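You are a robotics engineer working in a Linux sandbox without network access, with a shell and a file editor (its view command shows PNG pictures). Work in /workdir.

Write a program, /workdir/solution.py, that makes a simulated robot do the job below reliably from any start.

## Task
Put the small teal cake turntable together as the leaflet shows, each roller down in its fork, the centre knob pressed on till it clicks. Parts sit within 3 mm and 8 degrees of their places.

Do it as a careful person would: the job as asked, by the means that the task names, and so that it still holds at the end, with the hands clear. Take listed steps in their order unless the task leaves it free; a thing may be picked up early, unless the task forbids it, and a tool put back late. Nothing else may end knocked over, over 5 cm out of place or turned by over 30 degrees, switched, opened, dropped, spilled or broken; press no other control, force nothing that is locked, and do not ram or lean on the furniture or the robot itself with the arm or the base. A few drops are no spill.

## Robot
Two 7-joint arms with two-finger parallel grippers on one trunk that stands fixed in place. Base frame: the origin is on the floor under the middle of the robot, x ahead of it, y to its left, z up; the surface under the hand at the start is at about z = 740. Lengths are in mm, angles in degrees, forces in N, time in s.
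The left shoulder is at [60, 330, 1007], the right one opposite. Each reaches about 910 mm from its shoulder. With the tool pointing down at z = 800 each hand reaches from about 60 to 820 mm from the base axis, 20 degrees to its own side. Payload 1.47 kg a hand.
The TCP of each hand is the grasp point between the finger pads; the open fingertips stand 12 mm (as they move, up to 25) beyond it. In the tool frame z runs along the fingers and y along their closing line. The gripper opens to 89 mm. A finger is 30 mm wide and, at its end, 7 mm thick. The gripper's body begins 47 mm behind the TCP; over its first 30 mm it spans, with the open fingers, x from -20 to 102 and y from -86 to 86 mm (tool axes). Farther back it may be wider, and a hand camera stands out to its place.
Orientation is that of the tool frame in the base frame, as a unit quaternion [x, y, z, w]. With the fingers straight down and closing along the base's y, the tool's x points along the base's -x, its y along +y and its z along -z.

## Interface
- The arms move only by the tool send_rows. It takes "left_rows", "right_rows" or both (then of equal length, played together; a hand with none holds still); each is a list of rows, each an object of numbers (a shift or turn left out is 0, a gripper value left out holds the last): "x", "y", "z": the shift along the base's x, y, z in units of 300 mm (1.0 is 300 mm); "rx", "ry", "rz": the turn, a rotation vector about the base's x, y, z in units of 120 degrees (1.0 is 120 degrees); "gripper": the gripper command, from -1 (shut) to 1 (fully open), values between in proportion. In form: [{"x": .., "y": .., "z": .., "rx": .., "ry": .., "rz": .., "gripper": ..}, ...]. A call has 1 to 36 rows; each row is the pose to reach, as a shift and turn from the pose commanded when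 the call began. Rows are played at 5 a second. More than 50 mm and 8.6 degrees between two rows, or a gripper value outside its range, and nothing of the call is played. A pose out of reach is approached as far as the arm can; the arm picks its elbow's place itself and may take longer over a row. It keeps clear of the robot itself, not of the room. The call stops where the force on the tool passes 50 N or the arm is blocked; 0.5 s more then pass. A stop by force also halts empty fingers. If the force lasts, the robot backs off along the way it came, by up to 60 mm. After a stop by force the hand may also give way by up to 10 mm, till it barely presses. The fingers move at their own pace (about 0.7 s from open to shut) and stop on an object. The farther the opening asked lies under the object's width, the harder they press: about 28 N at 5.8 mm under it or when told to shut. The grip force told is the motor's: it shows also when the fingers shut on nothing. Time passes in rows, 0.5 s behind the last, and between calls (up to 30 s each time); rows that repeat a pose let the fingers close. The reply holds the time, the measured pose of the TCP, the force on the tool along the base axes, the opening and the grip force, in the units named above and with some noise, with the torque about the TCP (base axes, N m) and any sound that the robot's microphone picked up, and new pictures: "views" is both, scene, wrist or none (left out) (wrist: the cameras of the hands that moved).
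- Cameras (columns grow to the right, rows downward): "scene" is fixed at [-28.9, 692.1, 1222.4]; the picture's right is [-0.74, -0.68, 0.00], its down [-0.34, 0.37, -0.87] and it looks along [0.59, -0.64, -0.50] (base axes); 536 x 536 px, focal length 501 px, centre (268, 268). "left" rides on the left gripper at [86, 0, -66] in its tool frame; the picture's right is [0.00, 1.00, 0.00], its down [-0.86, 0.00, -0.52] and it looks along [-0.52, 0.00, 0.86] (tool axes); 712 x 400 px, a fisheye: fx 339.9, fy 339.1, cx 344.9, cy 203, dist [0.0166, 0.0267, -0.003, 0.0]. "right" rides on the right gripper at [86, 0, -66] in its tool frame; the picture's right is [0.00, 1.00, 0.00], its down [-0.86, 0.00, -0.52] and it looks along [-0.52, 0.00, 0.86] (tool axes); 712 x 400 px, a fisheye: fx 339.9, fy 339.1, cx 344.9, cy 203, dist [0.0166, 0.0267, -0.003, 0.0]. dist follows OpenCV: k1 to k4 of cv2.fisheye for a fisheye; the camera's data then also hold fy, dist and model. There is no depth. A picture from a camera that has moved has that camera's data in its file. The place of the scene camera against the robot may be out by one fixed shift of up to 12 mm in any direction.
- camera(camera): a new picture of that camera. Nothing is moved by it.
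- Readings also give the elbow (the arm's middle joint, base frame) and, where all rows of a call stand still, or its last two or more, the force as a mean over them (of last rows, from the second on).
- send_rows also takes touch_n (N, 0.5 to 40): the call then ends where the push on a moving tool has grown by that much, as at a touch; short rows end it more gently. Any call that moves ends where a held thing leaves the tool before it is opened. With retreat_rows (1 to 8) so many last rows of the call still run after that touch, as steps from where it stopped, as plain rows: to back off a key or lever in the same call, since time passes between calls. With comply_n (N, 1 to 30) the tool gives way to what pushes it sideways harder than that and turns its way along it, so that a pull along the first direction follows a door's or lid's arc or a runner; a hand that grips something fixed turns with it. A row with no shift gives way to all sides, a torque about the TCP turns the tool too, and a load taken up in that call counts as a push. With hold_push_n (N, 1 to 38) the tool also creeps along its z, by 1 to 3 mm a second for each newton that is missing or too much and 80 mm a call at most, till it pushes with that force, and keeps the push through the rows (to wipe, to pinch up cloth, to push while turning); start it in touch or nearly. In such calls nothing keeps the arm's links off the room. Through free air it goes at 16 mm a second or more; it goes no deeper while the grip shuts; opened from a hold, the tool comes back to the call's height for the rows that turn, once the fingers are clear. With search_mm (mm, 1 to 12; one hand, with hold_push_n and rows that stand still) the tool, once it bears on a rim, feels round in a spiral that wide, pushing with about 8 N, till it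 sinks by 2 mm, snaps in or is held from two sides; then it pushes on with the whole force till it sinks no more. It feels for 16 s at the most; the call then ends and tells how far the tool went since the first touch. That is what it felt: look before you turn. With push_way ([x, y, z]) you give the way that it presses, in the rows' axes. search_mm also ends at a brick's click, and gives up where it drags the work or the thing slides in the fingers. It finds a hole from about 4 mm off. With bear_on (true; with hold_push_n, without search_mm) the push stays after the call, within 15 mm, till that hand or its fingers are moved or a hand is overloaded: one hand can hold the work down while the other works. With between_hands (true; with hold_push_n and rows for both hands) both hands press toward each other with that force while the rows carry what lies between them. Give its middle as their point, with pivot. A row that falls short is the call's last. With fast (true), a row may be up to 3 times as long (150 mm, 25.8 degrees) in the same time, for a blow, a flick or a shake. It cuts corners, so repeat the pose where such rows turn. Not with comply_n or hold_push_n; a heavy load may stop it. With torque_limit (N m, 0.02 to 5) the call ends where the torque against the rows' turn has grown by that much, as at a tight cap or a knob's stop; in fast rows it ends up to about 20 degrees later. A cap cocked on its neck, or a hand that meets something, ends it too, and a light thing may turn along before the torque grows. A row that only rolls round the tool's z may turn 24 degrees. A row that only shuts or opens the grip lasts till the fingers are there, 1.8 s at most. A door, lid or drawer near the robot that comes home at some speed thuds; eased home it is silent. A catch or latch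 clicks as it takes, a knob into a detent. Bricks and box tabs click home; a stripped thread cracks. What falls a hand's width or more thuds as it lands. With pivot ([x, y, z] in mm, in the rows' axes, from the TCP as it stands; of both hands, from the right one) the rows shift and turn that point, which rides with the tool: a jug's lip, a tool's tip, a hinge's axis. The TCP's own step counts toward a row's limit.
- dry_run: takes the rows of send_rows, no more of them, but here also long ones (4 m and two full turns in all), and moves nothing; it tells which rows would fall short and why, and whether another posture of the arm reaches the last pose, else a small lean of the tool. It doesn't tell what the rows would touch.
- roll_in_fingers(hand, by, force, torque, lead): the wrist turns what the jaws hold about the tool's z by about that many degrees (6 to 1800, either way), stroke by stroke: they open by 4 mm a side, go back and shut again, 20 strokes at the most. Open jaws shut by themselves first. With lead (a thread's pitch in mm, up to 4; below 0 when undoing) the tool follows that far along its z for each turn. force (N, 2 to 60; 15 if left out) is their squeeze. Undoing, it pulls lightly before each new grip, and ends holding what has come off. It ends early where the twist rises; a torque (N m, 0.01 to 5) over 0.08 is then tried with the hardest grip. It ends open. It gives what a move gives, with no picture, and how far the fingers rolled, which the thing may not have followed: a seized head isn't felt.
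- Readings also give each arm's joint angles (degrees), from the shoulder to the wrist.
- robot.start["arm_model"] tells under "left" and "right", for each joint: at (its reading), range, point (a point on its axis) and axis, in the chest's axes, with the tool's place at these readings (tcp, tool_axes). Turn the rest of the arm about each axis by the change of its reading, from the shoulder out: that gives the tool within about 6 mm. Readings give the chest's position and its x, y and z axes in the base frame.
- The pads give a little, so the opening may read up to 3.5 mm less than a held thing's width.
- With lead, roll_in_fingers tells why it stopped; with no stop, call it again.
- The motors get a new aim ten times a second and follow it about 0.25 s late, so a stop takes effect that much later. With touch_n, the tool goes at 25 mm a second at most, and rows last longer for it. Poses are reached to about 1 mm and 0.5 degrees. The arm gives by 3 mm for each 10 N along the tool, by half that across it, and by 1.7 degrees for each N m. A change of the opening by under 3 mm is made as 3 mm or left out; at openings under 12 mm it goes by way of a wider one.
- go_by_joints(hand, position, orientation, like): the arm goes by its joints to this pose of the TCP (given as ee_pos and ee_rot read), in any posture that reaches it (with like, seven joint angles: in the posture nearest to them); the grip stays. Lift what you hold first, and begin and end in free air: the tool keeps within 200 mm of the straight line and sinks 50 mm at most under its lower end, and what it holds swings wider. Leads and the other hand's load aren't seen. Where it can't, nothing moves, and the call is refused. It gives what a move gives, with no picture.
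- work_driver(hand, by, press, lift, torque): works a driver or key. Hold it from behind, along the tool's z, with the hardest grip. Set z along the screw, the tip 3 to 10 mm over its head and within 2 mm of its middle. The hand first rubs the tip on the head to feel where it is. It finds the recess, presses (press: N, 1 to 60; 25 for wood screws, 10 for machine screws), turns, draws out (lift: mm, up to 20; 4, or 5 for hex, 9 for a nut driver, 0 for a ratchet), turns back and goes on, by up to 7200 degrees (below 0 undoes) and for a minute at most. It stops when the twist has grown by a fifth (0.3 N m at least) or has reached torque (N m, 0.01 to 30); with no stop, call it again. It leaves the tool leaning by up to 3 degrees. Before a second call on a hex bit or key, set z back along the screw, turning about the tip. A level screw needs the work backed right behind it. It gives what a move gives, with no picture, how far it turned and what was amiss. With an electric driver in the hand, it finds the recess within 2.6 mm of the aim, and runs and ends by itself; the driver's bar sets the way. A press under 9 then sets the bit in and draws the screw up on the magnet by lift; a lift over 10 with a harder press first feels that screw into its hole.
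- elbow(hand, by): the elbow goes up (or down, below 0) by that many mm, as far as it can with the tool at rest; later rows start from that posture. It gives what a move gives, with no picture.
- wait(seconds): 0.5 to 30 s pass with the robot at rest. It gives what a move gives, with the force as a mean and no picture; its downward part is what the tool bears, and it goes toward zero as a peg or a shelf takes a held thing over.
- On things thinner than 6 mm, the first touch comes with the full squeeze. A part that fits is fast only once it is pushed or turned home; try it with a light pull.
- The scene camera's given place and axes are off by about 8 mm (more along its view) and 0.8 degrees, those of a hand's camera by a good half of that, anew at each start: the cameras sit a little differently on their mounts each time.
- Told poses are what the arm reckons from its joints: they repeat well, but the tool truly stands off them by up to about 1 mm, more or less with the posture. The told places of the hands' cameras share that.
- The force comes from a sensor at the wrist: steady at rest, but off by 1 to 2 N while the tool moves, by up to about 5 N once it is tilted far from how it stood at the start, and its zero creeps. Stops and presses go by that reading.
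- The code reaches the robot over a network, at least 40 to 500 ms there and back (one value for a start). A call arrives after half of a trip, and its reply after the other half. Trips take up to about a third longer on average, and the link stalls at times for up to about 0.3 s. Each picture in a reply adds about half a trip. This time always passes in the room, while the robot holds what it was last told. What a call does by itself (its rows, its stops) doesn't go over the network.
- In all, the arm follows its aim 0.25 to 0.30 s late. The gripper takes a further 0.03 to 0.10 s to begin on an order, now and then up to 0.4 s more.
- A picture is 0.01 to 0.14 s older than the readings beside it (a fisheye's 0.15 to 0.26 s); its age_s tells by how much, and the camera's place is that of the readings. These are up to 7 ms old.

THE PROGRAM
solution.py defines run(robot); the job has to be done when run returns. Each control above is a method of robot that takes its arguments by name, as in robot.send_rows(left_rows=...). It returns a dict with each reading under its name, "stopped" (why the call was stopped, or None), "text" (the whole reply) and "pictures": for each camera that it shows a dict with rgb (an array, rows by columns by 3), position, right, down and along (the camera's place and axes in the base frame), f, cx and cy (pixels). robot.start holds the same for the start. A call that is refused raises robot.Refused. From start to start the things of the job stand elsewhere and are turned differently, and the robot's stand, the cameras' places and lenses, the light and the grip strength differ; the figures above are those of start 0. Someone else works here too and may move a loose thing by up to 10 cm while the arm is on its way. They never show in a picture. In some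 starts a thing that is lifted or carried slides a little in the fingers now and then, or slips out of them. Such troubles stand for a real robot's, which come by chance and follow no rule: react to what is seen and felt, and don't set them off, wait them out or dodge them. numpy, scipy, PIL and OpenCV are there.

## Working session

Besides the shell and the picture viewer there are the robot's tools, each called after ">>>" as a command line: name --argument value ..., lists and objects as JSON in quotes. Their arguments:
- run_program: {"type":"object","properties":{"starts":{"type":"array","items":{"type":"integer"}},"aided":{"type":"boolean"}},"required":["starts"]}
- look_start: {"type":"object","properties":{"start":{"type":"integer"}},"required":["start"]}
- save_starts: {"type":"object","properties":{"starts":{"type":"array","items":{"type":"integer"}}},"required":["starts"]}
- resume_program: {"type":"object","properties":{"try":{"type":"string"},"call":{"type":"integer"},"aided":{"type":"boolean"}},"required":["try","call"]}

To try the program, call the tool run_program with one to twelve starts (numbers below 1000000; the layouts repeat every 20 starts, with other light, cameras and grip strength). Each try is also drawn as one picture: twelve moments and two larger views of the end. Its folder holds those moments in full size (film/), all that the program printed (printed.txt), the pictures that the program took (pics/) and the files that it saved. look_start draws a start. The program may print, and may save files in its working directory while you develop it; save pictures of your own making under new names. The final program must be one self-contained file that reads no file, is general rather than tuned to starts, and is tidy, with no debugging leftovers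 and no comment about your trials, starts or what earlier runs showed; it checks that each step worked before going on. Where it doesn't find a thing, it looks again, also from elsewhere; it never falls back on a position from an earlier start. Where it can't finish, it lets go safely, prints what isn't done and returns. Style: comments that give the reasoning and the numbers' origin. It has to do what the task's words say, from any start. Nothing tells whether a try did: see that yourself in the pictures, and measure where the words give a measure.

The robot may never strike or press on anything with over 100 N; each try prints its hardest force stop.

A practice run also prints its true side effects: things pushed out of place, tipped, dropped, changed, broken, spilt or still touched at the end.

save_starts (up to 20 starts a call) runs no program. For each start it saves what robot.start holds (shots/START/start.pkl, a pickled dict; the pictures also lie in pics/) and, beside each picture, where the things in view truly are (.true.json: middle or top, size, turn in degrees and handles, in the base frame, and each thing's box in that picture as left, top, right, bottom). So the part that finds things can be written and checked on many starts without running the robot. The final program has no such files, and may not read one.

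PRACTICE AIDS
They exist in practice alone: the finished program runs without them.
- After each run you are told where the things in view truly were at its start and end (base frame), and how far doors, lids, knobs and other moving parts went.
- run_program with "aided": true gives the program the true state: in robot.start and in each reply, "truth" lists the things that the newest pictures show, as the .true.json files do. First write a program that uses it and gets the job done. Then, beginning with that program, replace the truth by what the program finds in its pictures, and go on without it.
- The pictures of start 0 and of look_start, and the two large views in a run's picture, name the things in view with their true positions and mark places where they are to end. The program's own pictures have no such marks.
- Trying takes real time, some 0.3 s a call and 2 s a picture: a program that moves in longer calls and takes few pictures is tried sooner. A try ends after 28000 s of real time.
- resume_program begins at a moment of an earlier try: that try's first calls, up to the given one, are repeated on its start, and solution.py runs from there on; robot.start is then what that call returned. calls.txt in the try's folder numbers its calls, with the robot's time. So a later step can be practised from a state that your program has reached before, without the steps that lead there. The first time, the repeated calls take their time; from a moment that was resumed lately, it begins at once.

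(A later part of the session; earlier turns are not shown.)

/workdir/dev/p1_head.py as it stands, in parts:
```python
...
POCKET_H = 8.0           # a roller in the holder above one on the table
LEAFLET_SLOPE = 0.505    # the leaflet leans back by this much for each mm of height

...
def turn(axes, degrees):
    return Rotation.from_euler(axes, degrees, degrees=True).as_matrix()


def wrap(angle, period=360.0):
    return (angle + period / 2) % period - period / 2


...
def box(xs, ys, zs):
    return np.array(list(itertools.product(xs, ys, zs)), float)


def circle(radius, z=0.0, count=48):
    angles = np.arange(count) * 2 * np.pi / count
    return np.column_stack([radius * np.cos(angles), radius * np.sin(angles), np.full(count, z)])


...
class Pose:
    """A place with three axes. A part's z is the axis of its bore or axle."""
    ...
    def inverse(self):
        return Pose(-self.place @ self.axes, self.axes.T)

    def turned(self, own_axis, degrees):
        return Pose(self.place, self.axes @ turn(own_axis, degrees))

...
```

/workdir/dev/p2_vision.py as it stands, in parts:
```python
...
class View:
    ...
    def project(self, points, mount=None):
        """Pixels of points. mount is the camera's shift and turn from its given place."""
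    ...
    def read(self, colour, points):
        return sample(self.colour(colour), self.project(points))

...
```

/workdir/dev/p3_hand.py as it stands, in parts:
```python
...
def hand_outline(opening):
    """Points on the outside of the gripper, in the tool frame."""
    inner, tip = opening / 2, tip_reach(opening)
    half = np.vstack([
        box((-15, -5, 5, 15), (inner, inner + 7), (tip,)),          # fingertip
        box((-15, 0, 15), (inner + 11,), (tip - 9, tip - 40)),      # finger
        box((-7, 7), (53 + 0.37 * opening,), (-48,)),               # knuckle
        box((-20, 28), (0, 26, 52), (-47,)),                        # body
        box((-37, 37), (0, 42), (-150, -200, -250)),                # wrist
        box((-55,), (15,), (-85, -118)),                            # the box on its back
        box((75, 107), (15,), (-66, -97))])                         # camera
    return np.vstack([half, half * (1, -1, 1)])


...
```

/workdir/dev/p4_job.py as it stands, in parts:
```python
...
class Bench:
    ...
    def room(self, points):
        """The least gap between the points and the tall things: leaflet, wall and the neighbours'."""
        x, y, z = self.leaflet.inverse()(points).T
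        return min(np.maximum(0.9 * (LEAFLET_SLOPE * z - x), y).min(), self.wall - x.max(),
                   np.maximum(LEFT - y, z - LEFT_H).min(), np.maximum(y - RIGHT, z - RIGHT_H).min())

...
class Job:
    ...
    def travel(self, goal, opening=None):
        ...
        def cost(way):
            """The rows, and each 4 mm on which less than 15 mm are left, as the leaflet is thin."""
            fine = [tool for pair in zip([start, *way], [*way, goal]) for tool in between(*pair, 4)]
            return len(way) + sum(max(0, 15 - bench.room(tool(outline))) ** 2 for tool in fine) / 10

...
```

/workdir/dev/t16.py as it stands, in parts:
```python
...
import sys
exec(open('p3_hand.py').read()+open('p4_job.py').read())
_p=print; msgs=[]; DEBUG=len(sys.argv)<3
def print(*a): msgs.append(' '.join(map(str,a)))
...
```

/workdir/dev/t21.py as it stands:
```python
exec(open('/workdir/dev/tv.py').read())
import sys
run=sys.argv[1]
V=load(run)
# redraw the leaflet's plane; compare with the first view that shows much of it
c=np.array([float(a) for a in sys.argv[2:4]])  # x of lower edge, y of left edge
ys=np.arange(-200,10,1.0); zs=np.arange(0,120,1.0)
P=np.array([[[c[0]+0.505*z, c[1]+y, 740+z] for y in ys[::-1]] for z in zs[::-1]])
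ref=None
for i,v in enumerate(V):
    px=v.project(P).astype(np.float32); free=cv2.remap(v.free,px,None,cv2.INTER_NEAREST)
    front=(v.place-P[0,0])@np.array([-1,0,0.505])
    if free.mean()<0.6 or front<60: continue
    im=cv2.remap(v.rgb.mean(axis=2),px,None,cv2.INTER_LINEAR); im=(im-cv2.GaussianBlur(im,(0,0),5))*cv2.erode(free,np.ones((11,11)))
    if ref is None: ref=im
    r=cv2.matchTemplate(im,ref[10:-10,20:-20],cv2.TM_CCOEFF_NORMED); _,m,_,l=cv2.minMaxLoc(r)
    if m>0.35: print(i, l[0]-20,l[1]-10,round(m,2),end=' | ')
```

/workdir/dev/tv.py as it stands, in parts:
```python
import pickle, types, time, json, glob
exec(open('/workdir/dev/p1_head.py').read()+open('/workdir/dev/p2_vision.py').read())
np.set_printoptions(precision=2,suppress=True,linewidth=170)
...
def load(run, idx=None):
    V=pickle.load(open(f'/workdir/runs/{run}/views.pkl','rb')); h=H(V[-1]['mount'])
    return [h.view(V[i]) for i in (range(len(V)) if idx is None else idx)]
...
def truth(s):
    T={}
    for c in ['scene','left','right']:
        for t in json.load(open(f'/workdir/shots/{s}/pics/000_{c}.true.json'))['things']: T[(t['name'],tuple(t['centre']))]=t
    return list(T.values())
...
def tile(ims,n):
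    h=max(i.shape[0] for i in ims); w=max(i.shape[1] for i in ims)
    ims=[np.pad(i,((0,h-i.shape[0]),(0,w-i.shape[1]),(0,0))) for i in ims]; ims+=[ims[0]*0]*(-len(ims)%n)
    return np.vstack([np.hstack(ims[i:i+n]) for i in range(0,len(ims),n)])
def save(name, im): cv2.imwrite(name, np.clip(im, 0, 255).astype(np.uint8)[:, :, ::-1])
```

View /workdir/dev/a.png

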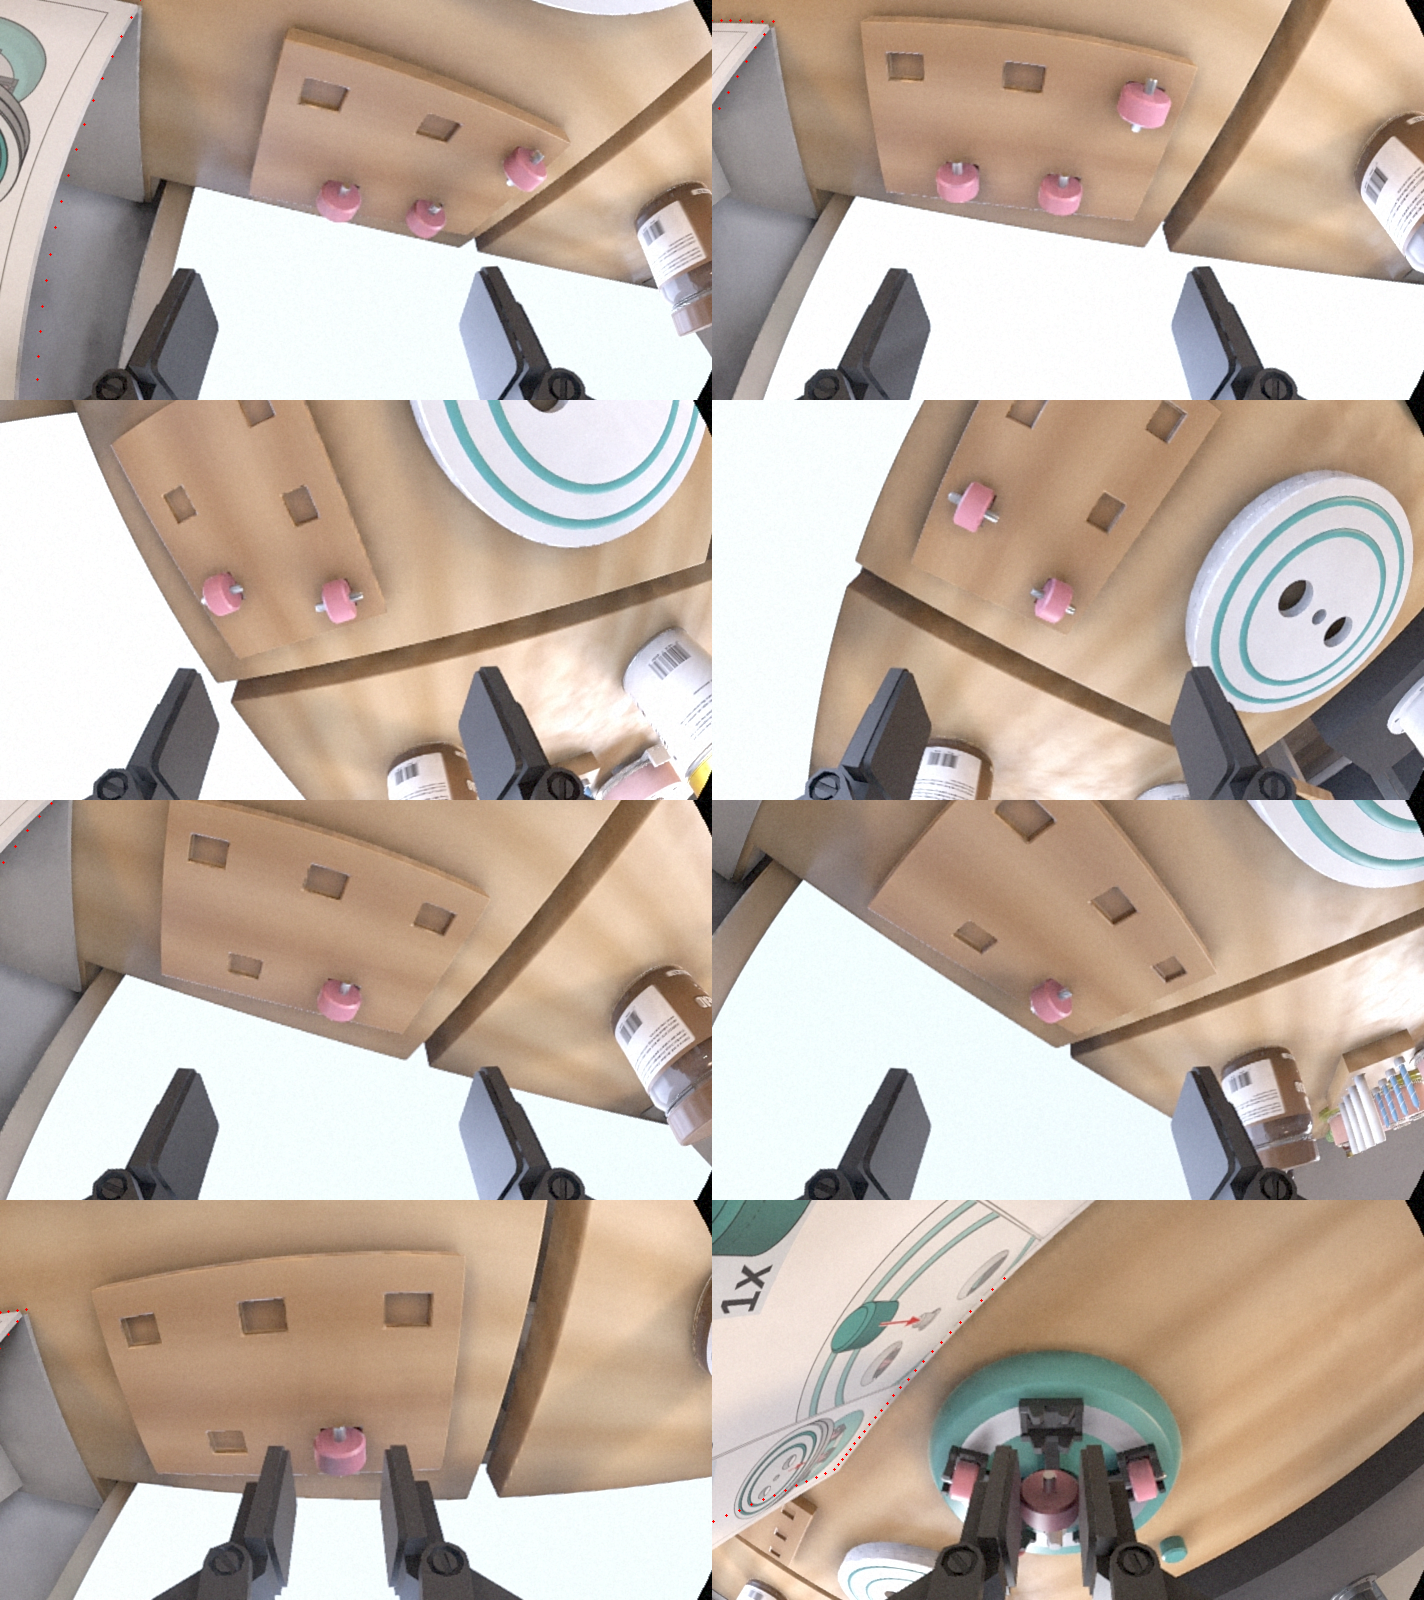

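```bash
cd /workdir/dev; cat > t23.py <<'E'
from tv import *
V=load('024_start5',[0,1,2,111,7,35])
ims=[]
for v in V:
    im=np.clip(255*(v.rgb/255)**0.7,0,255).astype(np.uint8).copy()
    for s,c in ((0.505,(255,0,0)),(0.268,(0,0,255))):
        P=np.array([[546.5+s*z,y,740+z] for z in np.arange(0,288,8.) for y in (285,-135)]+[[546.5,285-k,740] for k in np.arange(0,420,8.)])
        for u in v.project(P): cv2.circle(im,tuple(u.round().astype(int)),1,c,-1)
    ims.append(im)
save('a.png',tile(ims,2))
E
python3 t23.py
```

```text
(no output)
```

View /workdir/dev/a.png

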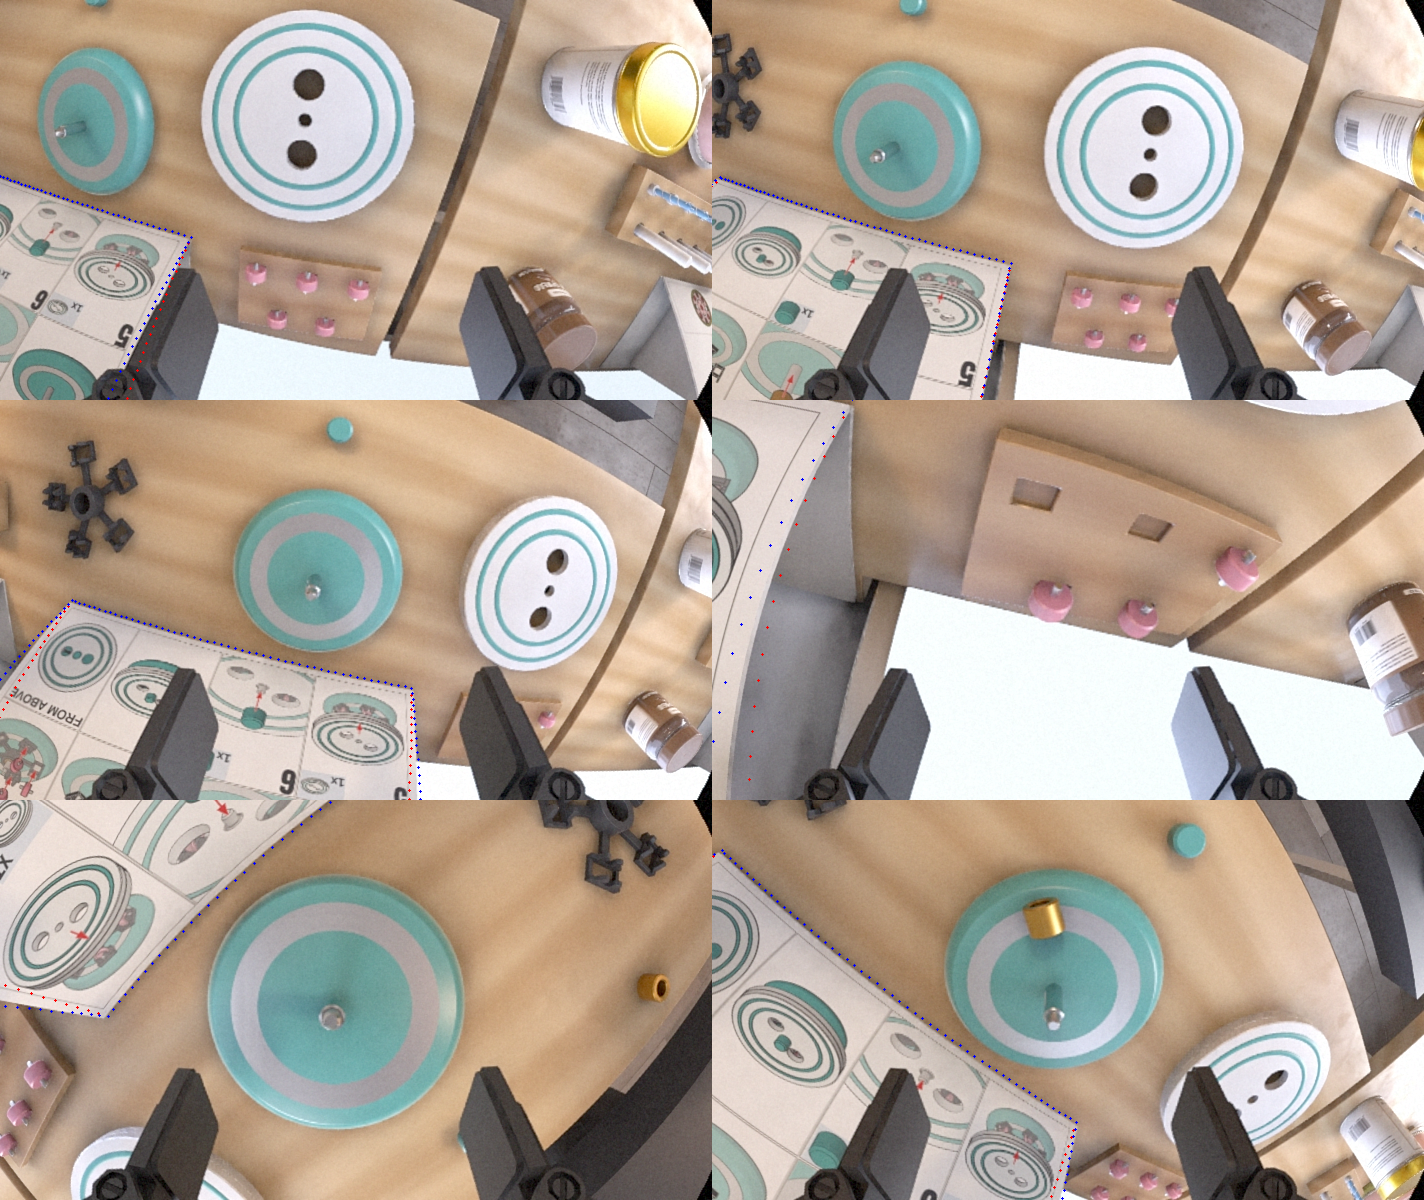

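```bash
cd /workdir/dev; python3 - <<'E'
import re
s=open('p1_head.py').read()
s=s.replace("LEAFLET_SLOPE = 0.505    # the leaflet leans back by this much for each mm of height","LEAFLET_LEAN = 15.0      # the leaflet on its stand, back from upright")
open('p1_head.py','w').write(s)
s=open('p4_job.py').read()
s=s.replace("""        return min(np.maximum(0.9 * (LEAFLET_SLOPE * z - x), y).min(), self.wall - x.max(),
""","""        before = -(turn('y', LEAFLET_LEAN)[:, 0] @ (x, y, z))
        return min(np.maximum(before, y).min(), self.wall - x.max(),
""")
s=s.replace('''            """The rows, and each 4 mm on which less than 15 mm are left, as the leaflet is thin."""''','''            """The rows, and each 4 mm on which less than 30 mm are left, as the leaflet is thin."""''')
s=s.replace("max(0, 15 - bench.room(tool(outline))) ** 2 for tool in fine) / 10","max(0, 30 - bench.room(tool(outline))) ** 2 for tool in fine) / 20")
open('p4_job.py','w').write(s)
s=open('p3_hand.py').read()
s=s.replace("""        box((-37, 37), (0, 42), (-150, -200, -250)),                # wrist
""","""        box((-37, 37), (0, 42), (-150, -200)),                      # flange
        box((-50, 50), (0, 50), (-250,)),                           # wrist
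""")
open('p3_hand.py','w').write(s)
E
python3 -c "
from tv import *
print(turn('y',15)[:,0])"
(python3 t16.py 0 1 2 3 4 5 6 7 8 9 > /tmp/a.txt &  python3 t16.py 10 11 12 13 14 15 16 17 18 19 > /tmp/b.txt; wait); cat /tmp/a.txt /tmp/b.txt
```

```text
[ 0.97  0.   -0.26]
0 b:0 look84/4 room99/58 | c:0 look73/52 room72/52 | r:6 look21/29 room19/29 | r:7 look25/41 room25/99 | r:10 look22/20 room22/0 | r:6 look34/10 room36/87 | r:16 look21/40 room32/-6 | p:12 look77/52 room52/60 | k:2 look61/52 room99/53 rows 749 2s
1 b:0 look75/4 room80/52 | c:8 look24/32 room15/32 L18o8r0 | r:24 look24/24 room10/24 L0o7r7 | r:8 look25/34 room29/0 | r:13 look25/13 room11/3 L10o6r0 | r:13 look27/57 room43/-4 | r:21 look29/13 room13/-3 L10o6r0 | p:16 look75/55 room16/57 | k:0 look25/53 room89/53 rows 751 3s
2 b:0 look29/4 room14/54 | c:5 look39/28 room29/28 L10o6r0 | r:6 look21/19 room42/3 | r:13 look33/53 room48/-2 | r:15 look24/18 room23/1 L25o8r0 | r:17 look25/57 room14/-7 | r:21 look24/11 room18/-7 L18o8r0 | p:14 look50/9 room15/10 | k:4 look24/53 room97/45 L0o-7r0 rows 733 3s
3 b:0 look94/4 room99/52 | c:0 look50/51 room44/51 | r:17 look20/16 room11/-2 L25o8r-0 | r:16 look23/35 room25/-8 | r:42 look21/-7 room7/-11 L10o8r-7 | r:8 look26/-4 room13/61 L0o7r0 | r:24 look28/13 room11/-13 L10o6r-0 | p:11 look92/60 room30/56 | k:0 look43/55 room99/55 rows 743 3s
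4 b:0 look26/4 room12/16 | c:0 look49/55 room36/55 | r:17 look25/25 room14/-1 L18o8r0 | r:15 look22/18 room40/-6 | r:22 look26/3 room11/-4 L18o8r0 | r:14 look26/55 room9/53 L-12o-7r-0 | r:29 look19/14 room24/-12 L25o8r0 | p:12 look92/55 room55/62 | k:0 look72/51 room99/51 rows 730 3s
5 b:0 look78/4 room78/54 | c:0 look49/53 room18/56 | r:9 look24/13 room15/-0 | r:13 look20/53 room14/99 L0o7r0 | r:21 look34/-2 room12/-6 L10o6r-0 | r:8 look33/53 room12/99 | r:21 look22/10 room17/-14 L10o6r-0 | p:20 look48/42 room13/-1 | k:0 look22/53 room86/53 rows 749 3s
6 b:2 look59/4 room52/53 | c:0 look82/55 room79/56 | r:7 look33/33 room19/33 | r:32 look26/16 room9/-15 L0o0r7 | r:14 look23/18 room9/84 L0o7r0 | r:56 look29/6 room15/-31 L18o8r-0 | r:43 look18/43 room17/-25 L0o0r7 | p:11 look88/54 room16/62 | k:1 look24/55 room96/48 rows 762 3s
7 b:0 look78/4 room88/57 | c:0 look49/50 room18/50 | r:13 look22/37 room28/-0 | r:15 look22/22 room35/-7 | r:23 look24/7 room25/-4 L25o8r0 | r:22 look24/51 room17/-12 | r:26 look26/11 room17/-13 L18o8r0 | p:12 look77/51 room19/62 | k:3 look27/51 room39/63 rows 764 3s
8 b:0 look84/4 room99/58 | c:0 look86/53 room84/56 | r:5 look22/21 room11/13 L0o0r-7 | r:4 look34/43 room34/11 | r:4 look32/5 room12/5 | r:9 look38/53 room29/5 | r:4 look21/28 room25/6 | p:12 look89/48 room51/46 | k:0 look60/53 room90/57 rows 710 3s
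9 b:0 look82/4 room99/53 | c:0 look49/53 room39/53 | r:9 look22/22 room17/5 | r:10 look23/42 room23/-1 | r:20 look33/11 room12/2 L10o6r0 | r:9 look26/55 room16/33 L0o7r-0 | r:18 look35/11 room15/-7 L10o6r0 | p:12 look99/57 room45/64 | k:5 look22/23 room11/7 rows 757 3s
10 b:0 look27/4 room32/34 | c:1 look49/52 room11/55 | r:13 look23/52 room11/95 L0o7r-0 | r:11 look31/28 room8/73 | r:27 look23/10 room11/-12 L0o-7r0 | r:33 look30/14 room12/-20 L10o6r0 | r:15 look25/30 room8/96 L0o7r-0 | p:12 look99/52 room55/47 | k:0 look87/52 room99/52 rows 793 3s
11 b:0 look84/4 room99/51 | c:1 look24/54 room14/59 | r:6 look21/31 room12/31 | r:7 look19/43 room13/99 | r:18 look22/5 room20/-0 L10o6r0 | r:5 look33/3 room13/69 | r:20 look25/22 room21/-7 L10o6r0 | p:12 look99/56 room24/56 | k:0 look32/56 room13/59 rows 784 3s
12 b:0 look84/4 room95/55 | c:0 look49/56 room26/57 | r:18 look25/30 room16/-2 L0o7r0 | r:8 look28/-2 room14/64 L0o7r0 | r:21 look20/5 room16/-7 L10o6r-0 | r:30 look33/8 room13/-14 L10o6r-0 | r:11 look28/54 room18/99 L-12o-7r0 | p:16 look91/54 room29/64 | k:0 look37/53 room24/57 rows 838 3s
13 b:0 look84/4 room97/60 | c:0 look56/52 room50/57 | r:10 look23/11 room11/11 L25o8r0 | r:5 look26/44 room26/10 | r:9 look24/7 room11/9 L0o-7r0 | r:6 look47/9 room29/87 | r:8 look21/7 room15/4 | p:12 look73/52 room13/58 | k:0 look21/52 room92/55 rows 733 3s
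14 b:0 look84/4 room99/52 | c:0 look49/53 room14/56 | r:17 look20/53 room9/0 L0o0r-7 | r:8 look26/33 room12/62 L0o7r0 | r:15 look27/13 room12/1 L10o6r0 | r:14 look27/53 room12/99 L0o7r0 | r:24 look31/12 room12/-6 L10o6r0 | p:16 look86/53 room39/62 | k:0 look47/53 room99/55 rows 801 3s
15 b:0 look81/4 room99/55 | c:0 look58/58 room52/58 | r:6 look23/20 room17/7 | r:6 look22/55 room22/26 | r:7 look31/9 room17/4 | r:9 look31/50 room27/99 | r:9 look21/11 room22/-3 | p:12 look75/51 room24/51 | k:0 look33/51 room99/51 rows 748 3s
16 b:0 look27/4 room34/33 | c:0 look53/51 room48/51 | r:198 look27/17 room-7/12 L25o8r0 | r:6 look23/15 room29/5 | r:31 look20/1 room7/1 L18o8r0 | r:9 look26/56 room25/-0 | r:15 look26/20 room22/1 L18o8r0 | p:11 look99/57 room70/56 | k:0 look80/57 room95/57 rows 735 3s
17 b:0 look37/4 room32/58 | c:0 look56/29 room52/29 | r:14 look26/13 room11/4 L25o8r-0 | r:10 look27/17 room31/-2 | r:24 look21/3 room8/1 L18o8r-0 | r:14 look33/49 room34/-7 | r:23 look30/10 room23/-6 L25o8r-0 | p:12 look85/56 room59/63 | k:1 look71/54 room99/54 rows 720 3s
18 b:0 look80/4 room92/58 | c:0 look87/59 room92/59 | r:11 look31/41 room38/0 | r:14 look22/19 room26/-5 | r:18 look25/4 room19/-3 L18o8r0 | r:23 look26/53 room19/-10 | r:25 look28/9 room22/-12 L25o8r0 | p:15 look85/58 room24/57 | k:5 look33/53 room35/53 L0o7r0 rows 713 3s
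19 b:0 look22/4 room13/52 | c:0 look79/58 room76/58 | r:10 look25/22 room15/22 | r:5 look26/45 room31/66 | r:18 look27/13 room10/-5 L0o0r-7 | r:5 look26/57 room26/42 | r:17 look25/12 room23/-8 | p:23 look99/59 room41/-4 | k:0 look50/58 room99/58 rows 746 3s
```

```bash
cd /workdir/dev; cat > t24.py <<'E'
from tv import *
exec(open('p3_hand.py').read()+open('p4_job.py').read())
for s in range(20):
    T=truth(s); L=[t for t in T if t['name']=='turntable leaflet'][0]
    fr=Pose((*L['centre'][:2],740)).turned('z',L['yaw']+90)@Pose((-72.5,210,0))
    ft=[t for t in T if t['name']=='turntable foot'][0]
    R=[t for t in T if t['name']=='turntable roller']
    print(s, fr.place[:2].round(), 'foot',fr.inverse()(np.array(ft['centre']))[:2].round(), [tuple(int(a) for a in fr.inverse()(np.array(t['centre']))[:2]) for t in R], 'axis', wrap(R[0]['yaw']+90,180))
E
python3 t24.py; grep '##' ../runs/023_start16/log.txt | grep -A1 'found roller' | head
```

```text
0 [646. 235.] foot [-144. -107.] [(-23, 172), (-23, 118), (-24, 64), (34, 144), (33, 90)] axis 0.0
1 [696. 235.] foot [-106.  -93.] [(6, 164), (8, 110), (10, 56), (65, 139), (67, 85)] axis 2.0
2 [626. 187.] foot [-106. -131.] [(29, 216), (29, 162), (29, 108), (87, 189), (87, 135)] axis 0.0
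3 [596. 322.] foot [-126. -157.] [(7, 147), (10, 93), (14, 39), (67, 123), (70, 69)] axis 3.0
4 [646. 235.] foot [-156. -123.] [(17, 160), (13, 107), (9, 53), (73, 129), (69, 75)] axis -5.0
5 [546. 285.] foot [-104. -133.] [(1, 188), (6, 134), (10, 80), (61, 166), (66, 112)] axis 5.0
6 [575. 229.] foot [-111. -106.] [(47, 222), (30, 171), (13, 120), (93, 179), (77, 128)] axis -15.0
7 [565. 199.] foot [-111. -128.] [(40, 212), (36, 158), (32, 104), (96, 182), (93, 128)] axis -3.0
8 [646. 235.] foot [-142. -112.] [(-25, 169), (-13, 117), (-1, 64), (36, 156), (49, 104)] axis 13.0
9 [543. 220.] foot [-151. -180.] [(4, 189), (7, 135), (10, 81), (63, 164), (66, 110)] axis 2.0
10 [646. 285.] foot [-188. -232.] [(11, 163), (4, 110), (-2, 56), (65, 129), (58, 75)] axis -8.0
11 [646. 235.] foot [-130. -155.] [(0, 184), (0, 130), (1, 76), (58, 158), (59, 104)] axis 1.0
12 [637. 228.] foot [-118. -143.] [(9, 200), (6, 146), (4, 92), (65, 170), (62, 117)] axis -4.0
13 [546. 235.] foot [-120. -153.] [(-16, 161), (-5, 109), (6, 56), (46, 147), (57, 94)] axis 12.0
14 [646. 235.] foot [-130. -126.] [(9, 168), (9, 114), (9, 60), (67, 141), (67, 87)] axis 0.0
15 [644. 205.] foot [-127. -153.] [(-16, 180), (-12, 127), (-7, 73), (43, 158), (47, 105)] axis 2.0
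16 [630. 257.] foot [-185. -141.] [(19, 147), (24, 94), (30, 40), (80, 126), (85, 73)] axis 7.0
17 [646. 235.] foot [-154. -138.] [(20, 154), (19, 100), (18, 46), (78, 127), (77, 73)] axis -1.0
18 [626. 224.] foot [-117.  -62.] [(42, 211), (40, 157), (37, 103), (99, 182), (97, 128)] axis 0.0
19 [546. 235.] foot [-132. -117.] [(-13, 151), (-17, 97), (-20, 43), (42, 120), (38, 66)] axis -4.0
##   found roller [658.8 298.3 757.4 tilt 90 to 7 yaw 7]
##   grip 11 room 10 yaw 7 lean 25 [ 8.   0.  22.2]
--
##   found roller [533.1 -28.3 749.4 tilt 90 to 69 yaw 69]
##   grip 4 room 73 yaw 69 lean 0 [-0.   0.  19.5]
--
##   found roller [652.2 350.9 757.4 tilt 90 to 6 yaw 6]
##   grip 7 room 26 yaw 6 lean 0 [ 0.   0.  19.5]
--
##   found roller [711.6 330.5 757.4 tilt 90 to 5 yaw 5]
```

```bash
cd /workdir; python3 dev/t21.py 023_start16 630 257; echo; grep -n -B12 -A42 'found roller \[658.8' runs/023_start16/log.txt | grep -v 'in fork' | cut -c1-220
```

```text
0 0 0 1.0 | 39 -11 -2 0.52 | 44 -11 -3 0.39 | 50 3 0 0.55 | 54 -7 -4 0.51 | 86 -2 -3 0.53 | 89 -7 -3 0.52 | 92 -7 -3 0.49 | 93 -6 -4 0.53 | 97 -12 -3 0.36 | 107 -9 -3 0.39 | 109 2 -1 0.57 | 116 -1 -3 0.5 | 118 -1 -3 0.46 | 121 -3 -2 0.67 | 122 -1 -3 0.65 | 125 -7 -1 0.45 | 126 -5 -3 0.45 | 129 0 -2 0.69 | 130 1 -4 0.58 | 134 -10 -2 0.44 | 135 2 0 0.57 | 146 -5 -3 0.55 | 147 -4 -1 0.36 | 148 -5 -2 0.53 | 158 -1 -4 0.64 | 159 -1 -2 0.66 | 163 -10 -2 0.46 | 165 2 -1 0.6 | 171 -6 -3 0.53 | 174 -6 -3 0.56 | 177 -12 -3 0.36 | 189 -9 -3 0.39 | 191 3 -1 0.59 | 198 -2 -3 0.5 | 200 -2 -3 0.47 | 203 -4 -3 0.66 | 204 -2 -4 0.64 | 207 -7 -3 0.44 | 208 -5 -4 0.46 | 211 -1 -3 0.67 | 212 0 -4 0.56 | 216 -10 -4 0.43 | 217 2 -1 0.59 | 228 -6 -4 0.54 | 229 -4 -2 0.36 | 230 -5 -2 0.52 | 240 -2 -4 0.67 | 241 -2 -3 0.65 | 245 -10 -3 0.45 | 247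 2 -1 0.56 | 253 -7 -3 0.53 | 256 -6 -3 0.54 | 259 -12 -3 0.36 | 271 -9 -4 0.38 | 273 1 -1 0.56 | 280 -2 -3 0.5 | 282 -2 -3 0.47 | 285 -3 -2 0.71 | 286 -2 -3 0.63 | 289 -7 -2 0.47 | 290 -4 -3 0.45 | 293 0 -2 0.67 | 294 0 -4 0.55 | 298 -10 -3 0.45 | 299 2 -1 0.55 | 310 -6 -4 0.53 | 312 -5 -2 0.53 | 322 -2 -3 0.67 | 323 -2 -2 0.66 | 327 -10 -3 0.43 | 329 2 0 0.56 | 335 -7 -3 0.52 | 338 -6 -3 0.56 | 344 -12 -3 0.37 | 357 -9 -4 0.39 | 359 2 0 0.57 | 
237-##   follow foot [-0.2 -0.2 -0. ] 0.53
238-##   on spindle? cage [ 1.1 -0.3  0.2] 9 0.8
244-## roller  434
245-439.4 l n20  at [652.9 339.5 846.4] yaw 55 lean 0 f [ 0.3 -0.3  0.7] w 88.8 j [23, 34, -30, 95, 19, 56, -138] 
246-    view 49
247-445.5 l n16  at [631.6 294.  843.6] yaw 5 lean 12 f [ 0.3 -0.4  0.1] w 88.8 j [18, 22, -15, 115, 7, 32, -175] 
248-    view 50
249:##   found roller [658.8 298.3 757.4 tilt 90 to 7 yaw 7]
250-##   grip 11 room 10 yaw 7 lean 25 [ 8.   0.  22.2]
251-450.0 l n1  at [631.5 294.  843.5] yaw 5 lean 12 f [ 0.3 -0.4  0.1] w 32.0 j [18, 22, -15, 115, 7, 32, -175] 
252-452.3 l n6  at [656.5 298.  809. ] yaw 7 lean 25 f [ 0.1 -0.9  0.5] w 32.0 j [13, 26, -10, 121, -6, 8, -162] 
253-    view 51
254-##   last look [-0.7 -1.  -0. ] 1.0
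255-455.2 l n1  at [655.9 297.6 802.6] yaw 7 lean 25 f [ 0.4 -0.5  0.2] w 32.0 j [13, 27, -10, 121, -6, 8, -162] 
256-457.2 l n6 {'touch_n': 6} at [655.5 296.6 780.9] yaw 7 lean 25 f [ 0.2 -0.8  0.2] w 32.0 j [10, 30, -8, 121, -15, 5, -154] 
257-459.3 l n1  at [655.6 296.7 780.9] yaw 7 lean 25 f [ 0.4 -0.7  0.1] w 22.0 j [10, 30, -8, 121, -15, 5, -154] 
258-##   gripped 22.0 [-0.5 -0.4  0.1]
259-460.5 l n2  at [656.4 297.4 797.1] yaw 7 lean 25 f [ 0.5 -0.6  0. ] w 22.0 j [9, 28, -6, 121, -14, 7, -155] 
260-464.8 l n17  at [495.9 119.7 840.4] yaw 9 lean 25 f [ 0.5 -0.5  0.1] w 22.0 j [70, 8, -43, 140, -34, 17, -110] 
261-    view 52
262-##   follow foot [ 0.4 -0.   0.1] 0.62
263-470.7 l n19 {'touch_n': 6} at [496.6 119.7 808.7] yaw 9 lean 25 f [-1.3 -0.4  0.5] w 22.0 j [72, 15, -45, 141, -31, 10, -111] stopped in row 16 (left hand): the force on the tool changed by as much as was asked; the 
264-##   lowered [-0.3 -0.1 15.3] [-1.3 -0.4  0.5]
265-472.5 l n5  at [497.  119.2 840.7] yaw 9 lean 25 f [ 0.  -0.7  0.2] w 22.0 j [74, 9, -46, 140, -34, 17, -111] 
266-    view 53
267-##   follow foot [-0.2 -0.   0. ] 0.62
268-478.5 l n19 {'touch_n': 6} at [497.  119.4 808.7] yaw 9 lean 25 f [ 0.  -0.5  0.1] w 22.0 j [70, 15, -43, 140, -30, 10, -112] stopped in row 16 (left hand): the force on the tool changed by as much as was asked; the 
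269-##   lowered [ 0.3 -0.4 15.3] [ 0.  -0.5  0.1]
270-## Trying again, as the roller does not go in.
271-479.7 l n2  at [497.  120.4 826.2] yaw 9 lean 25 f [ 0.3 -0.9  0.2] w 22.0 j [71, 11, -44, 140, -32, 14, -112] 
272-482.8 l n11  at [531.7 -30.2 785.2] yaw 70 lean 25 f [ 0.2 -0.6  0.3] w 22.0 j [70, 50, -33, 84, 2, 62, -68] 
273-485.0 l n5 {'touch_n': 4} at [531.4 -30.9 773.6] yaw 70 lean 25 f [-0.6 -0.3  0.5] w 22.0 j [69, 51, -33, 84, 2, 61, -67] stopped in row 5 (left hand): the force on the tool changed by as much as was asked; the comma
274-486.2 l n1  at [532.4 -30.2 773.5] yaw 70 lean 25 f [-0.6 -0.7 -0.2] w 30.0 j [69, 51, -33, 84, 2, 61, -67] 
275-488.0 l n5  at [531.7 -30.2 846.8] yaw 70 lean 25 f [-0.1 -0.6 -0.6] w 30.0 j [70, 44, -34, 83, 0, 68, -68] 
276-491.0 l n10  at [444.7  84.8 896.4] yaw 85 lean -0 f [ 0.3 -0.6  0.6] w 30.0 j [72, 3, -40, 126, 3, 51, -64] 
277-492.5 l n1  at [444.8  84.7 896.4] yaw 85 lean -0 f [ 0.2 -0.6  0.5] w 88.4 j [72, 3, -40, 126, 3, 51, -64] 
278-    view 54
279-497.2 l n10  at [466.7  91.5 896.1] yaw 135 lean -0 f [ 0.1 -0.2  0.6] w 88.4 j [71, 7, -41, 123, 6, 52, -19] 
280-    view 55
281-##   follow foot [0.6 1.  0. ] 0.46
282-##   on spindle? cage [ 0.5 -0.3  1.3] 8 0.74
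288-## roller  499
289-502.4 l n10  at [536.8 -35.2 838.9] yaw 125 lean -0 f [ 0.2 -0.2  0.5] w 88.4 j [63, 37, -32, 93, 22, 57, -31] 
290-    view 56
291-507.1 l n10  at [530.2 -35.7 839.4] yaw 75 lean 0 f [ 0.1 -0.4  0.4] w 88.4 j [57, 34, -23, 94, 15, 55, -77] 
```

```bash
cd /workdir; sed -i 's/0\.505/0.268/g' dev/t21.py; python3 dev/t21.py 023_start16 630 257 | cut -c1-900; echo; python3 dev/t21.py 024_start5 546.5 285;  echo; python3 dev/t21.py 024_start17 646.5 235; echo; python3 dev/t21.py 023_start3 596.5 322
```

```text
0 0 0 1.0 | 10 8 -1 0.45 | 39 8 -2 0.63 | 44 7 -1 0.55 | 50 0 0 0.62 | 54 11 -4 0.58 | 65 9 -1 0.51 | 86 4 -2 0.57 | 89 11 -3 0.59 | 92 12 -3 0.55 | 93 10 -3 0.67 | 96 12 -7 0.44 | 97 18 -5 0.55 | 107 18 1 0.51 | 109 -2 -6 0.54 | 116 8 3 0.51 | 118 8 3 0.46 | 121 6 -1 0.78 | 122 7 2 0.68 | 125 10 -1 0.58 | 126 10 2 0.54 | 129 2 -1 0.69 | 130 5 1 0.52 | 134 17 0 0.58 | 135 -2 -5 0.55 | 146 10 -2 0.61 | 147 12 -6 0.52 | 148 9 -2 0.65 | 158 5 -1 0.71 | 159 4 -3 0.72 | 162 12 1 0.45 | 163 17 1 0.59 | 165 -2 -6 0.56 | 171 12 -3 0.63 | 174 11 -2 0.67 | 175 13 -7 0.44 | 177 18 -4 0.55 | 189 19 2 0.52 | 191 -1 -6 0.55 | 198 7 2 0.51 | 200 7 3 0.45 | 203 5 -2 0.76 | 204 6 1 0.66 | 206 8 2 0.52 | 207 10 -2 0.59 | 208 10 1 0.51 | 211 1 -2 0.67 | 212 3 1 0.49 | 216 17 -1 0.6 | 217 -2 -6 0.54 | 228 10 -3 0.57 | 229 11 -6 0.51 | 230 9 -3 0.63 | 240 4 -1 0.71 | 241 3 -3 0.72 | 245 17 0 0.59 | 247 -2 -5

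0 0 0 1.0 | 1 1 0 0.7 | 2 3 0 0.79 | 7 5 0 0.58 | 9 6 2 0.44 | 10 6 1 0.48 | 11 3 1 0.68 | 12 4 1 0.68 | 13 6 0 0.49 | 14 4 1 0.51 | 23 3 1 0.38 | 24 9 -3 0.36 | 30 4 0 0.39 | 35 4 1 0.6 | 36 3 1 0.63 | 38 2 2 0.47 | 40 2 2 0.52 | 42 3 1 0.63 | 43 4 1 0.6 | 48 3 1 0.69 | 49 6 1 0.47 | 53 4 0 0.38 | 54 9 -3 0.36 | 60 4 1 0.6 | 61 3 1 0.63 | 65 3 3 0.47 | 66 4 3 0.51 | 67 3 1 0.63 | 68 4 1 0.59 | 73 3 1 0.69 | 74 6 1 0.47 | 78 4 0 0.38 | 82 4 0 0.47 | 85 5 1 0.58 | 86 3 1 0.63 | 88 2 3 0.46 | 92 6 1 0.47 | 93 4 1 0.69 | 97 4 1 0.7 | 98 6 1 0.47 | 103 4 1 0.69 | 104 6 1 0.47 | 109 6 1 0.47 | 110 4 1 0.7 | 115 4 1 0.7 | 116 6 1 0.47 | 121 6 1 0.47 | 122 4 1 0.7 | 127 12 2 0.68 | 128 13 2 0.46 | 132 13 1 0.38 | 135 13 1 0.64 | 140 13 1 0.37 | 144 12 2 0.51 | 145 12 2 0.5 | 146 11 2 0.67 | 147 12 2 0.52 | 148 12 2 0.8 | 149 12 2 0.66 | 150 12 2 0.6 | 151 10 2 0.68 | 155 12 2 0.53 | 156 13 2 0.37 | 165 12 1 0.38 | 168 13 2 0.44 | 185 15 1 0.46 | 186 13 1 0.35 | 187 13 2 0.5 | 188 13 2 0.49 | 189 13 1 0.36 | 
0 0 0 1.0 | 3 1 0 0.68 | 11 2 0 0.63 | 15 3 1 0.6 | 16 5 -1 0.41 | 23 0 1 0.74 | 25 0 1 0.68 | 29 0 1 0.53 | 30 1 0 0.76 | 31 0 1 0.71 | 33 0 1 0.54 | 37 0 1 0.53 | 40 2 0 0.61 | 43 3 0 0.64 | 45 4 0 0.61 | 46 5 -1 0.4 | 47 9 -1 0.41 | 50 12 -2 0.4 | 53 0 1 0.73 | 55 0 1 0.71 | 58 1 0 0.77 | 59 0 1 0.71 | 62 2 0 0.47 | 63 1 1 0.46 | 65 0 0 0.45 | 67 0 2 0.38 | 68 0 0 0.8 | 69 -1 1 0.73 | 73 0 1 0.45 | 74 2 0 0.59 | 77 0 1 0.46 | 78 -2 -1 0.62 | 79 -2 1 0.54 | 84 2 1 0.62 | 86 2 1 0.66 | 91 1 1 0.62 | 97 2 1 0.61 | 100 -1 0 0.61 | 101 -2 0 0.55 | 102 6 -1 0.4 | 103 4 0 0.62 | 104 5 0 0.58 | 110 1 1 0.73 | 112 1 1 0.7 | 114 1 1 0.45 | 115 1 -2 0.58 | 117 1 1 0.74 | 119 2 1 0.66 | 122 2 1 0.62 | 127 3 1 0.55 | 129 3 0 0.62 | 134 2 0 0.63 | 140 2 0 0.62 | 145 5 0 0.6 | 146 6 -1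 0.4 | 150 6 -1 0.4 | 151 5 0 0.62 | 155 6 0 0.5 | 157 2 1 0.61 | 158 1 1 0.45 | 161 5 0 0.62 | 162 6 -1 0.4 | 167 1 1 0.64 | 168 1 0 0.69 | 169 0 1 0.57 | 172 1 1 0.74 | 173 0 0 0.83 | 177 3 0 0.62 | 183 4 0 0.62 | 184 6 -1 0.39 | 187 3 1 0.68 | 190 3 1 0.61 | 193 4 1 0.55 | 195 2 0 0.62 | 196 2 0 0.61 | 
2 0 0 1.0 | 7 1 0 0.69 | 8 4 -2 0.5 | 23 0 1 0.72 | 28 1 1 0.74 | 34 0 1 0.74 | 40 4 -2 0.55 | 46 3 1 0.65 | 48 0 0 0.71 | 49 -2 0 0.48 | 53 1 0 0.72 | 60 1 0 0.72 | 65 0 0 0.71 | 72 1 1 0.74 | 77 1 0 0.7 | 83 1 1 0.68 | 90 1 0 0.72 | 92 1 0 0.66 | 
```

```bash
cd /workdir/dev; cat > t25.py <<'E'
from tv import *
for s in range(20):
    T=truth(s); L=[t for t in T if t['name']=='turntable leaflet'][0]; ft=[t for t in T if t['name']=='turntable foot'][0]
    print(s,L['centre'],L['size'],L['yaw'],ft['centre'][2],end=' | ')
print()
def consistency(V,c,yaw,slope,x0):
    fr=Pose((*c,740)).turned('z',yaw)
    ys=np.arange(-200,-5,1.5); zs=np.arange(5,130,1.5)
    P=fr(np.array([[[x0+slope*z, y, z] for y in ys[::-1]] for z in zs[::-1]]))
    ims=[]
    for v in V:
        px=v.project(P).astype(np.float32); free=cv2.remap(v.free,px,None,cv2.INTER_NEAREST)
        im=cv2.remap(v.rgb.mean(axis=2),px,None,cv2.INTER_LINEAR); im=cv2.GaussianBlur(im,(0,0),1); im=(im-cv2.GaussianBlur(im,(0,0),5))*cv2.erode(free,np.ones((11,11)))
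        ims.append(im/(np.linalg.norm(im)+1e-6))
    return np.linalg.norm(np.mean(ims,axis=0))
for run,c,idx,yaw in (('023_start16',(630,257),[0,10,39,44,50,54,86,97,107,109,121],None),('024_start5',(546.5,285),[0,1,2,7,11,12,35,38],0)):
    V=load(run,idx); s=int(run.split('start')[1]); L=[t for t in truth(s) if t['name']=='turntable leaflet'][0]; yaw=L['yaw']+90
    R=[(round(consistency(V,c,yaw,sl,x0),3),round(sl,2),x0) for sl in np.arange(0.2,0.42,0.02) for x0 in range(-8,9,2)]
    print(run,yaw,sorted(R)[::-1][:4])
E
python3 t25.py
```

```text
0 [719.0, 25.0, 883.0] [420.0, 145.0, 287.0] -90.0 771.0 | 1 [769.0, 25.0, 883.0] [420.0, 145.0, 287.0] -90.0 771.0 | 2 [699.0, -23.0, 883.0] [420.0, 145.0, 287.0] -90.0 771.0 | 3 [668.0, 112.0, 883.0] [420.0, 145.0, 287.0] -90.0 771.0 | 4 [719.0, 25.0, 883.0] [420.0, 145.0, 287.0] -90.0 771.0 | 5 [619.0, 75.0, 883.0] [420.0, 145.0, 287.0] -90.0 771.0 | 6 [658.0, 23.0, 883.0] [420.0, 145.0, 287.0] -87.0 771.0 | 7 [641.0, -10.0, 883.0] [420.0, 145.0, 287.0] -89.0 771.0 | 8 [719.0, 25.0, 883.0] [420.0, 145.0, 287.0] -90.0 771.0 | 9 [612.0, 9.0, 883.0] [420.0, 145.0, 287.0] -91.0 771.0 | 10 [719.0, 75.0, 883.0] [420.0, 145.0, 287.0] -90.0 771.0 | 11 [719.0, 25.0, 883.0] [420.0, 145.0, 287.0] -90.0 771.0 | 12 [706.0, 17.0, 883.0] [420.0, 145.0, 287.0] -91.0 771.0 | 13 [619.0, 25.0, 883.0] [420.0, 145.0, 287.0] -90.0 771.0 | 14 [719.0, 25.0, 883.0] [420.0, 145.0, 287.0] -90.0 771.0 | 15 [705.0, -9.0, 883.0] [420.0, 145.0, 287.0] -93.0 771.0 | 16 [706.0, 48.0, 883.0] [420.0, 145.0, 287.0] -89.0 771.0 | 17 [719.0, 25.0, 883.0] [420.0, 145.0, 287.0] -90.0 771.0 | 18 [706.0, 17.0, 883.0] [420.0, 145.0, 287.0] -88.0 771.0 | 19 [619.0, 25.0, 883.0] [420.0, 145.0, 287.0] -90.0 771.0 | 
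023_start16 1.0 [(np.float32(0.657), np.float64(0.38), 0), (np.float32(0.657), np.float64(0.36), 0), (np.float32(0.654), np.float64(0.34), 2), (np.float32(0.651), np.float64(0.4), -6)]
024_start5 0.0 [(np.float32(0.859), np.float64(0.4), -6), (np.float32(0.849), np.float64(0.38), -6), (np.float32(0.848), np.float64(0.38), -4), (np.float32(0.845), np.float64(0.36), -4)]
```

```bash
cd /workdir/dev; cat > t25.py <<'E'
from tv import *
from scipy.optimize import minimize
def maps(V,c,yaw,slope,x0,ymax=-5,zmax=200):
    fr=Pose((*c,740)).turned('z',yaw)
    ys=np.arange(-300,ymax,1.5); zs=np.arange(5,zmax,1.5)
    Yy,Zz=np.meshgrid(ys[::-1],zs[::-1]); P=fr(np.stack([x0+slope*Zz,Yy,Zz],-1))
    ims=[];ms=[];raw=[]
    for v in V:
        px=v.project(P).astype(np.float32); free=cv2.erode(cv2.remap(v.free,px,None,cv2.INTER_NEAREST),np.ones((11,11)))
        im=cv2.remap(v.rgb.mean(axis=2),px,None,cv2.INTER_LINEAR); raw.append(cv2.remap(v.rgb,px,None,cv2.INTER_LINEAR)); im=np.log(cv2.GaussianBlur(im,(0,0),1)+10); ims.append((im-cv2.GaussianBlur(im,(0,0),5))*free); ms.append(free)
    return ims,ms,raw
def consistency(*a):
    ims,ms,_=maps(*a); num=den=0
    for i,j in itertools.combinations(range(len(ims)),2):
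        m=ms[i]*ms[j]; num+=(ims[i]*ims[j]).sum(); den+=np.sqrt((ims[i]**2*m).sum()*(ims[j]**2*m).sum())
    return num/den
out=[]
for run,c,idx in (('023_start16',(630,257),[0,1,2,3,10,39,44,50,54,86,97,107,109,121]),('024_start5',(546.5,285),[0,1,2,3,7,11,12,35,38]),('024_start17',(646.5,235),[0,1,2,3,11,15,23,25,30,47,50,68]),('023_start3',(596,322),[0,1,2,3,7,8,23,28,40,46,49])):
    V=load(run,idx); s=int(run.split('start')[1]); L=[t for t in truth(s) if t['name']=='turntable leaflet'][0]; yaw=L['yaw']+90
    r=minimize(lambda p:-consistency(V,c,p[2],p[0]/100,p[1]),[35,0,yaw],method='Nelder-Mead',options=dict(initial_simplex=np.array([35,0,yaw])+np.vstack([np.zeros(3),np.diag([5,-4,1])]),xatol=.2,fatol=1e-3))
    print(run,r.x,r.fun, 'lean',math.degrees(math.atan(r.x[0]/100)))
    out+=maps(V,c,r.x[2],r.x[0]/100,r.x[1],40,300)[2][:8]
save('a.png',tile(out,8))
E
python3 t25.py
```

```text
023_start16 [36.56  0.88  0.74] -0.6105164885520935 lean 20.083103394912058
024_start5 [35.95 -2.87  0.1 ] -0.9464706182479858 lean 19.775723737033537
024_start17 [37.35 -4.25  0.  ] -0.9189890027046204 lean 20.48170116483003
023_start3 [35.54 -2.23 -0.09] -0.9482231140136719 lean 19.56719831743396
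```

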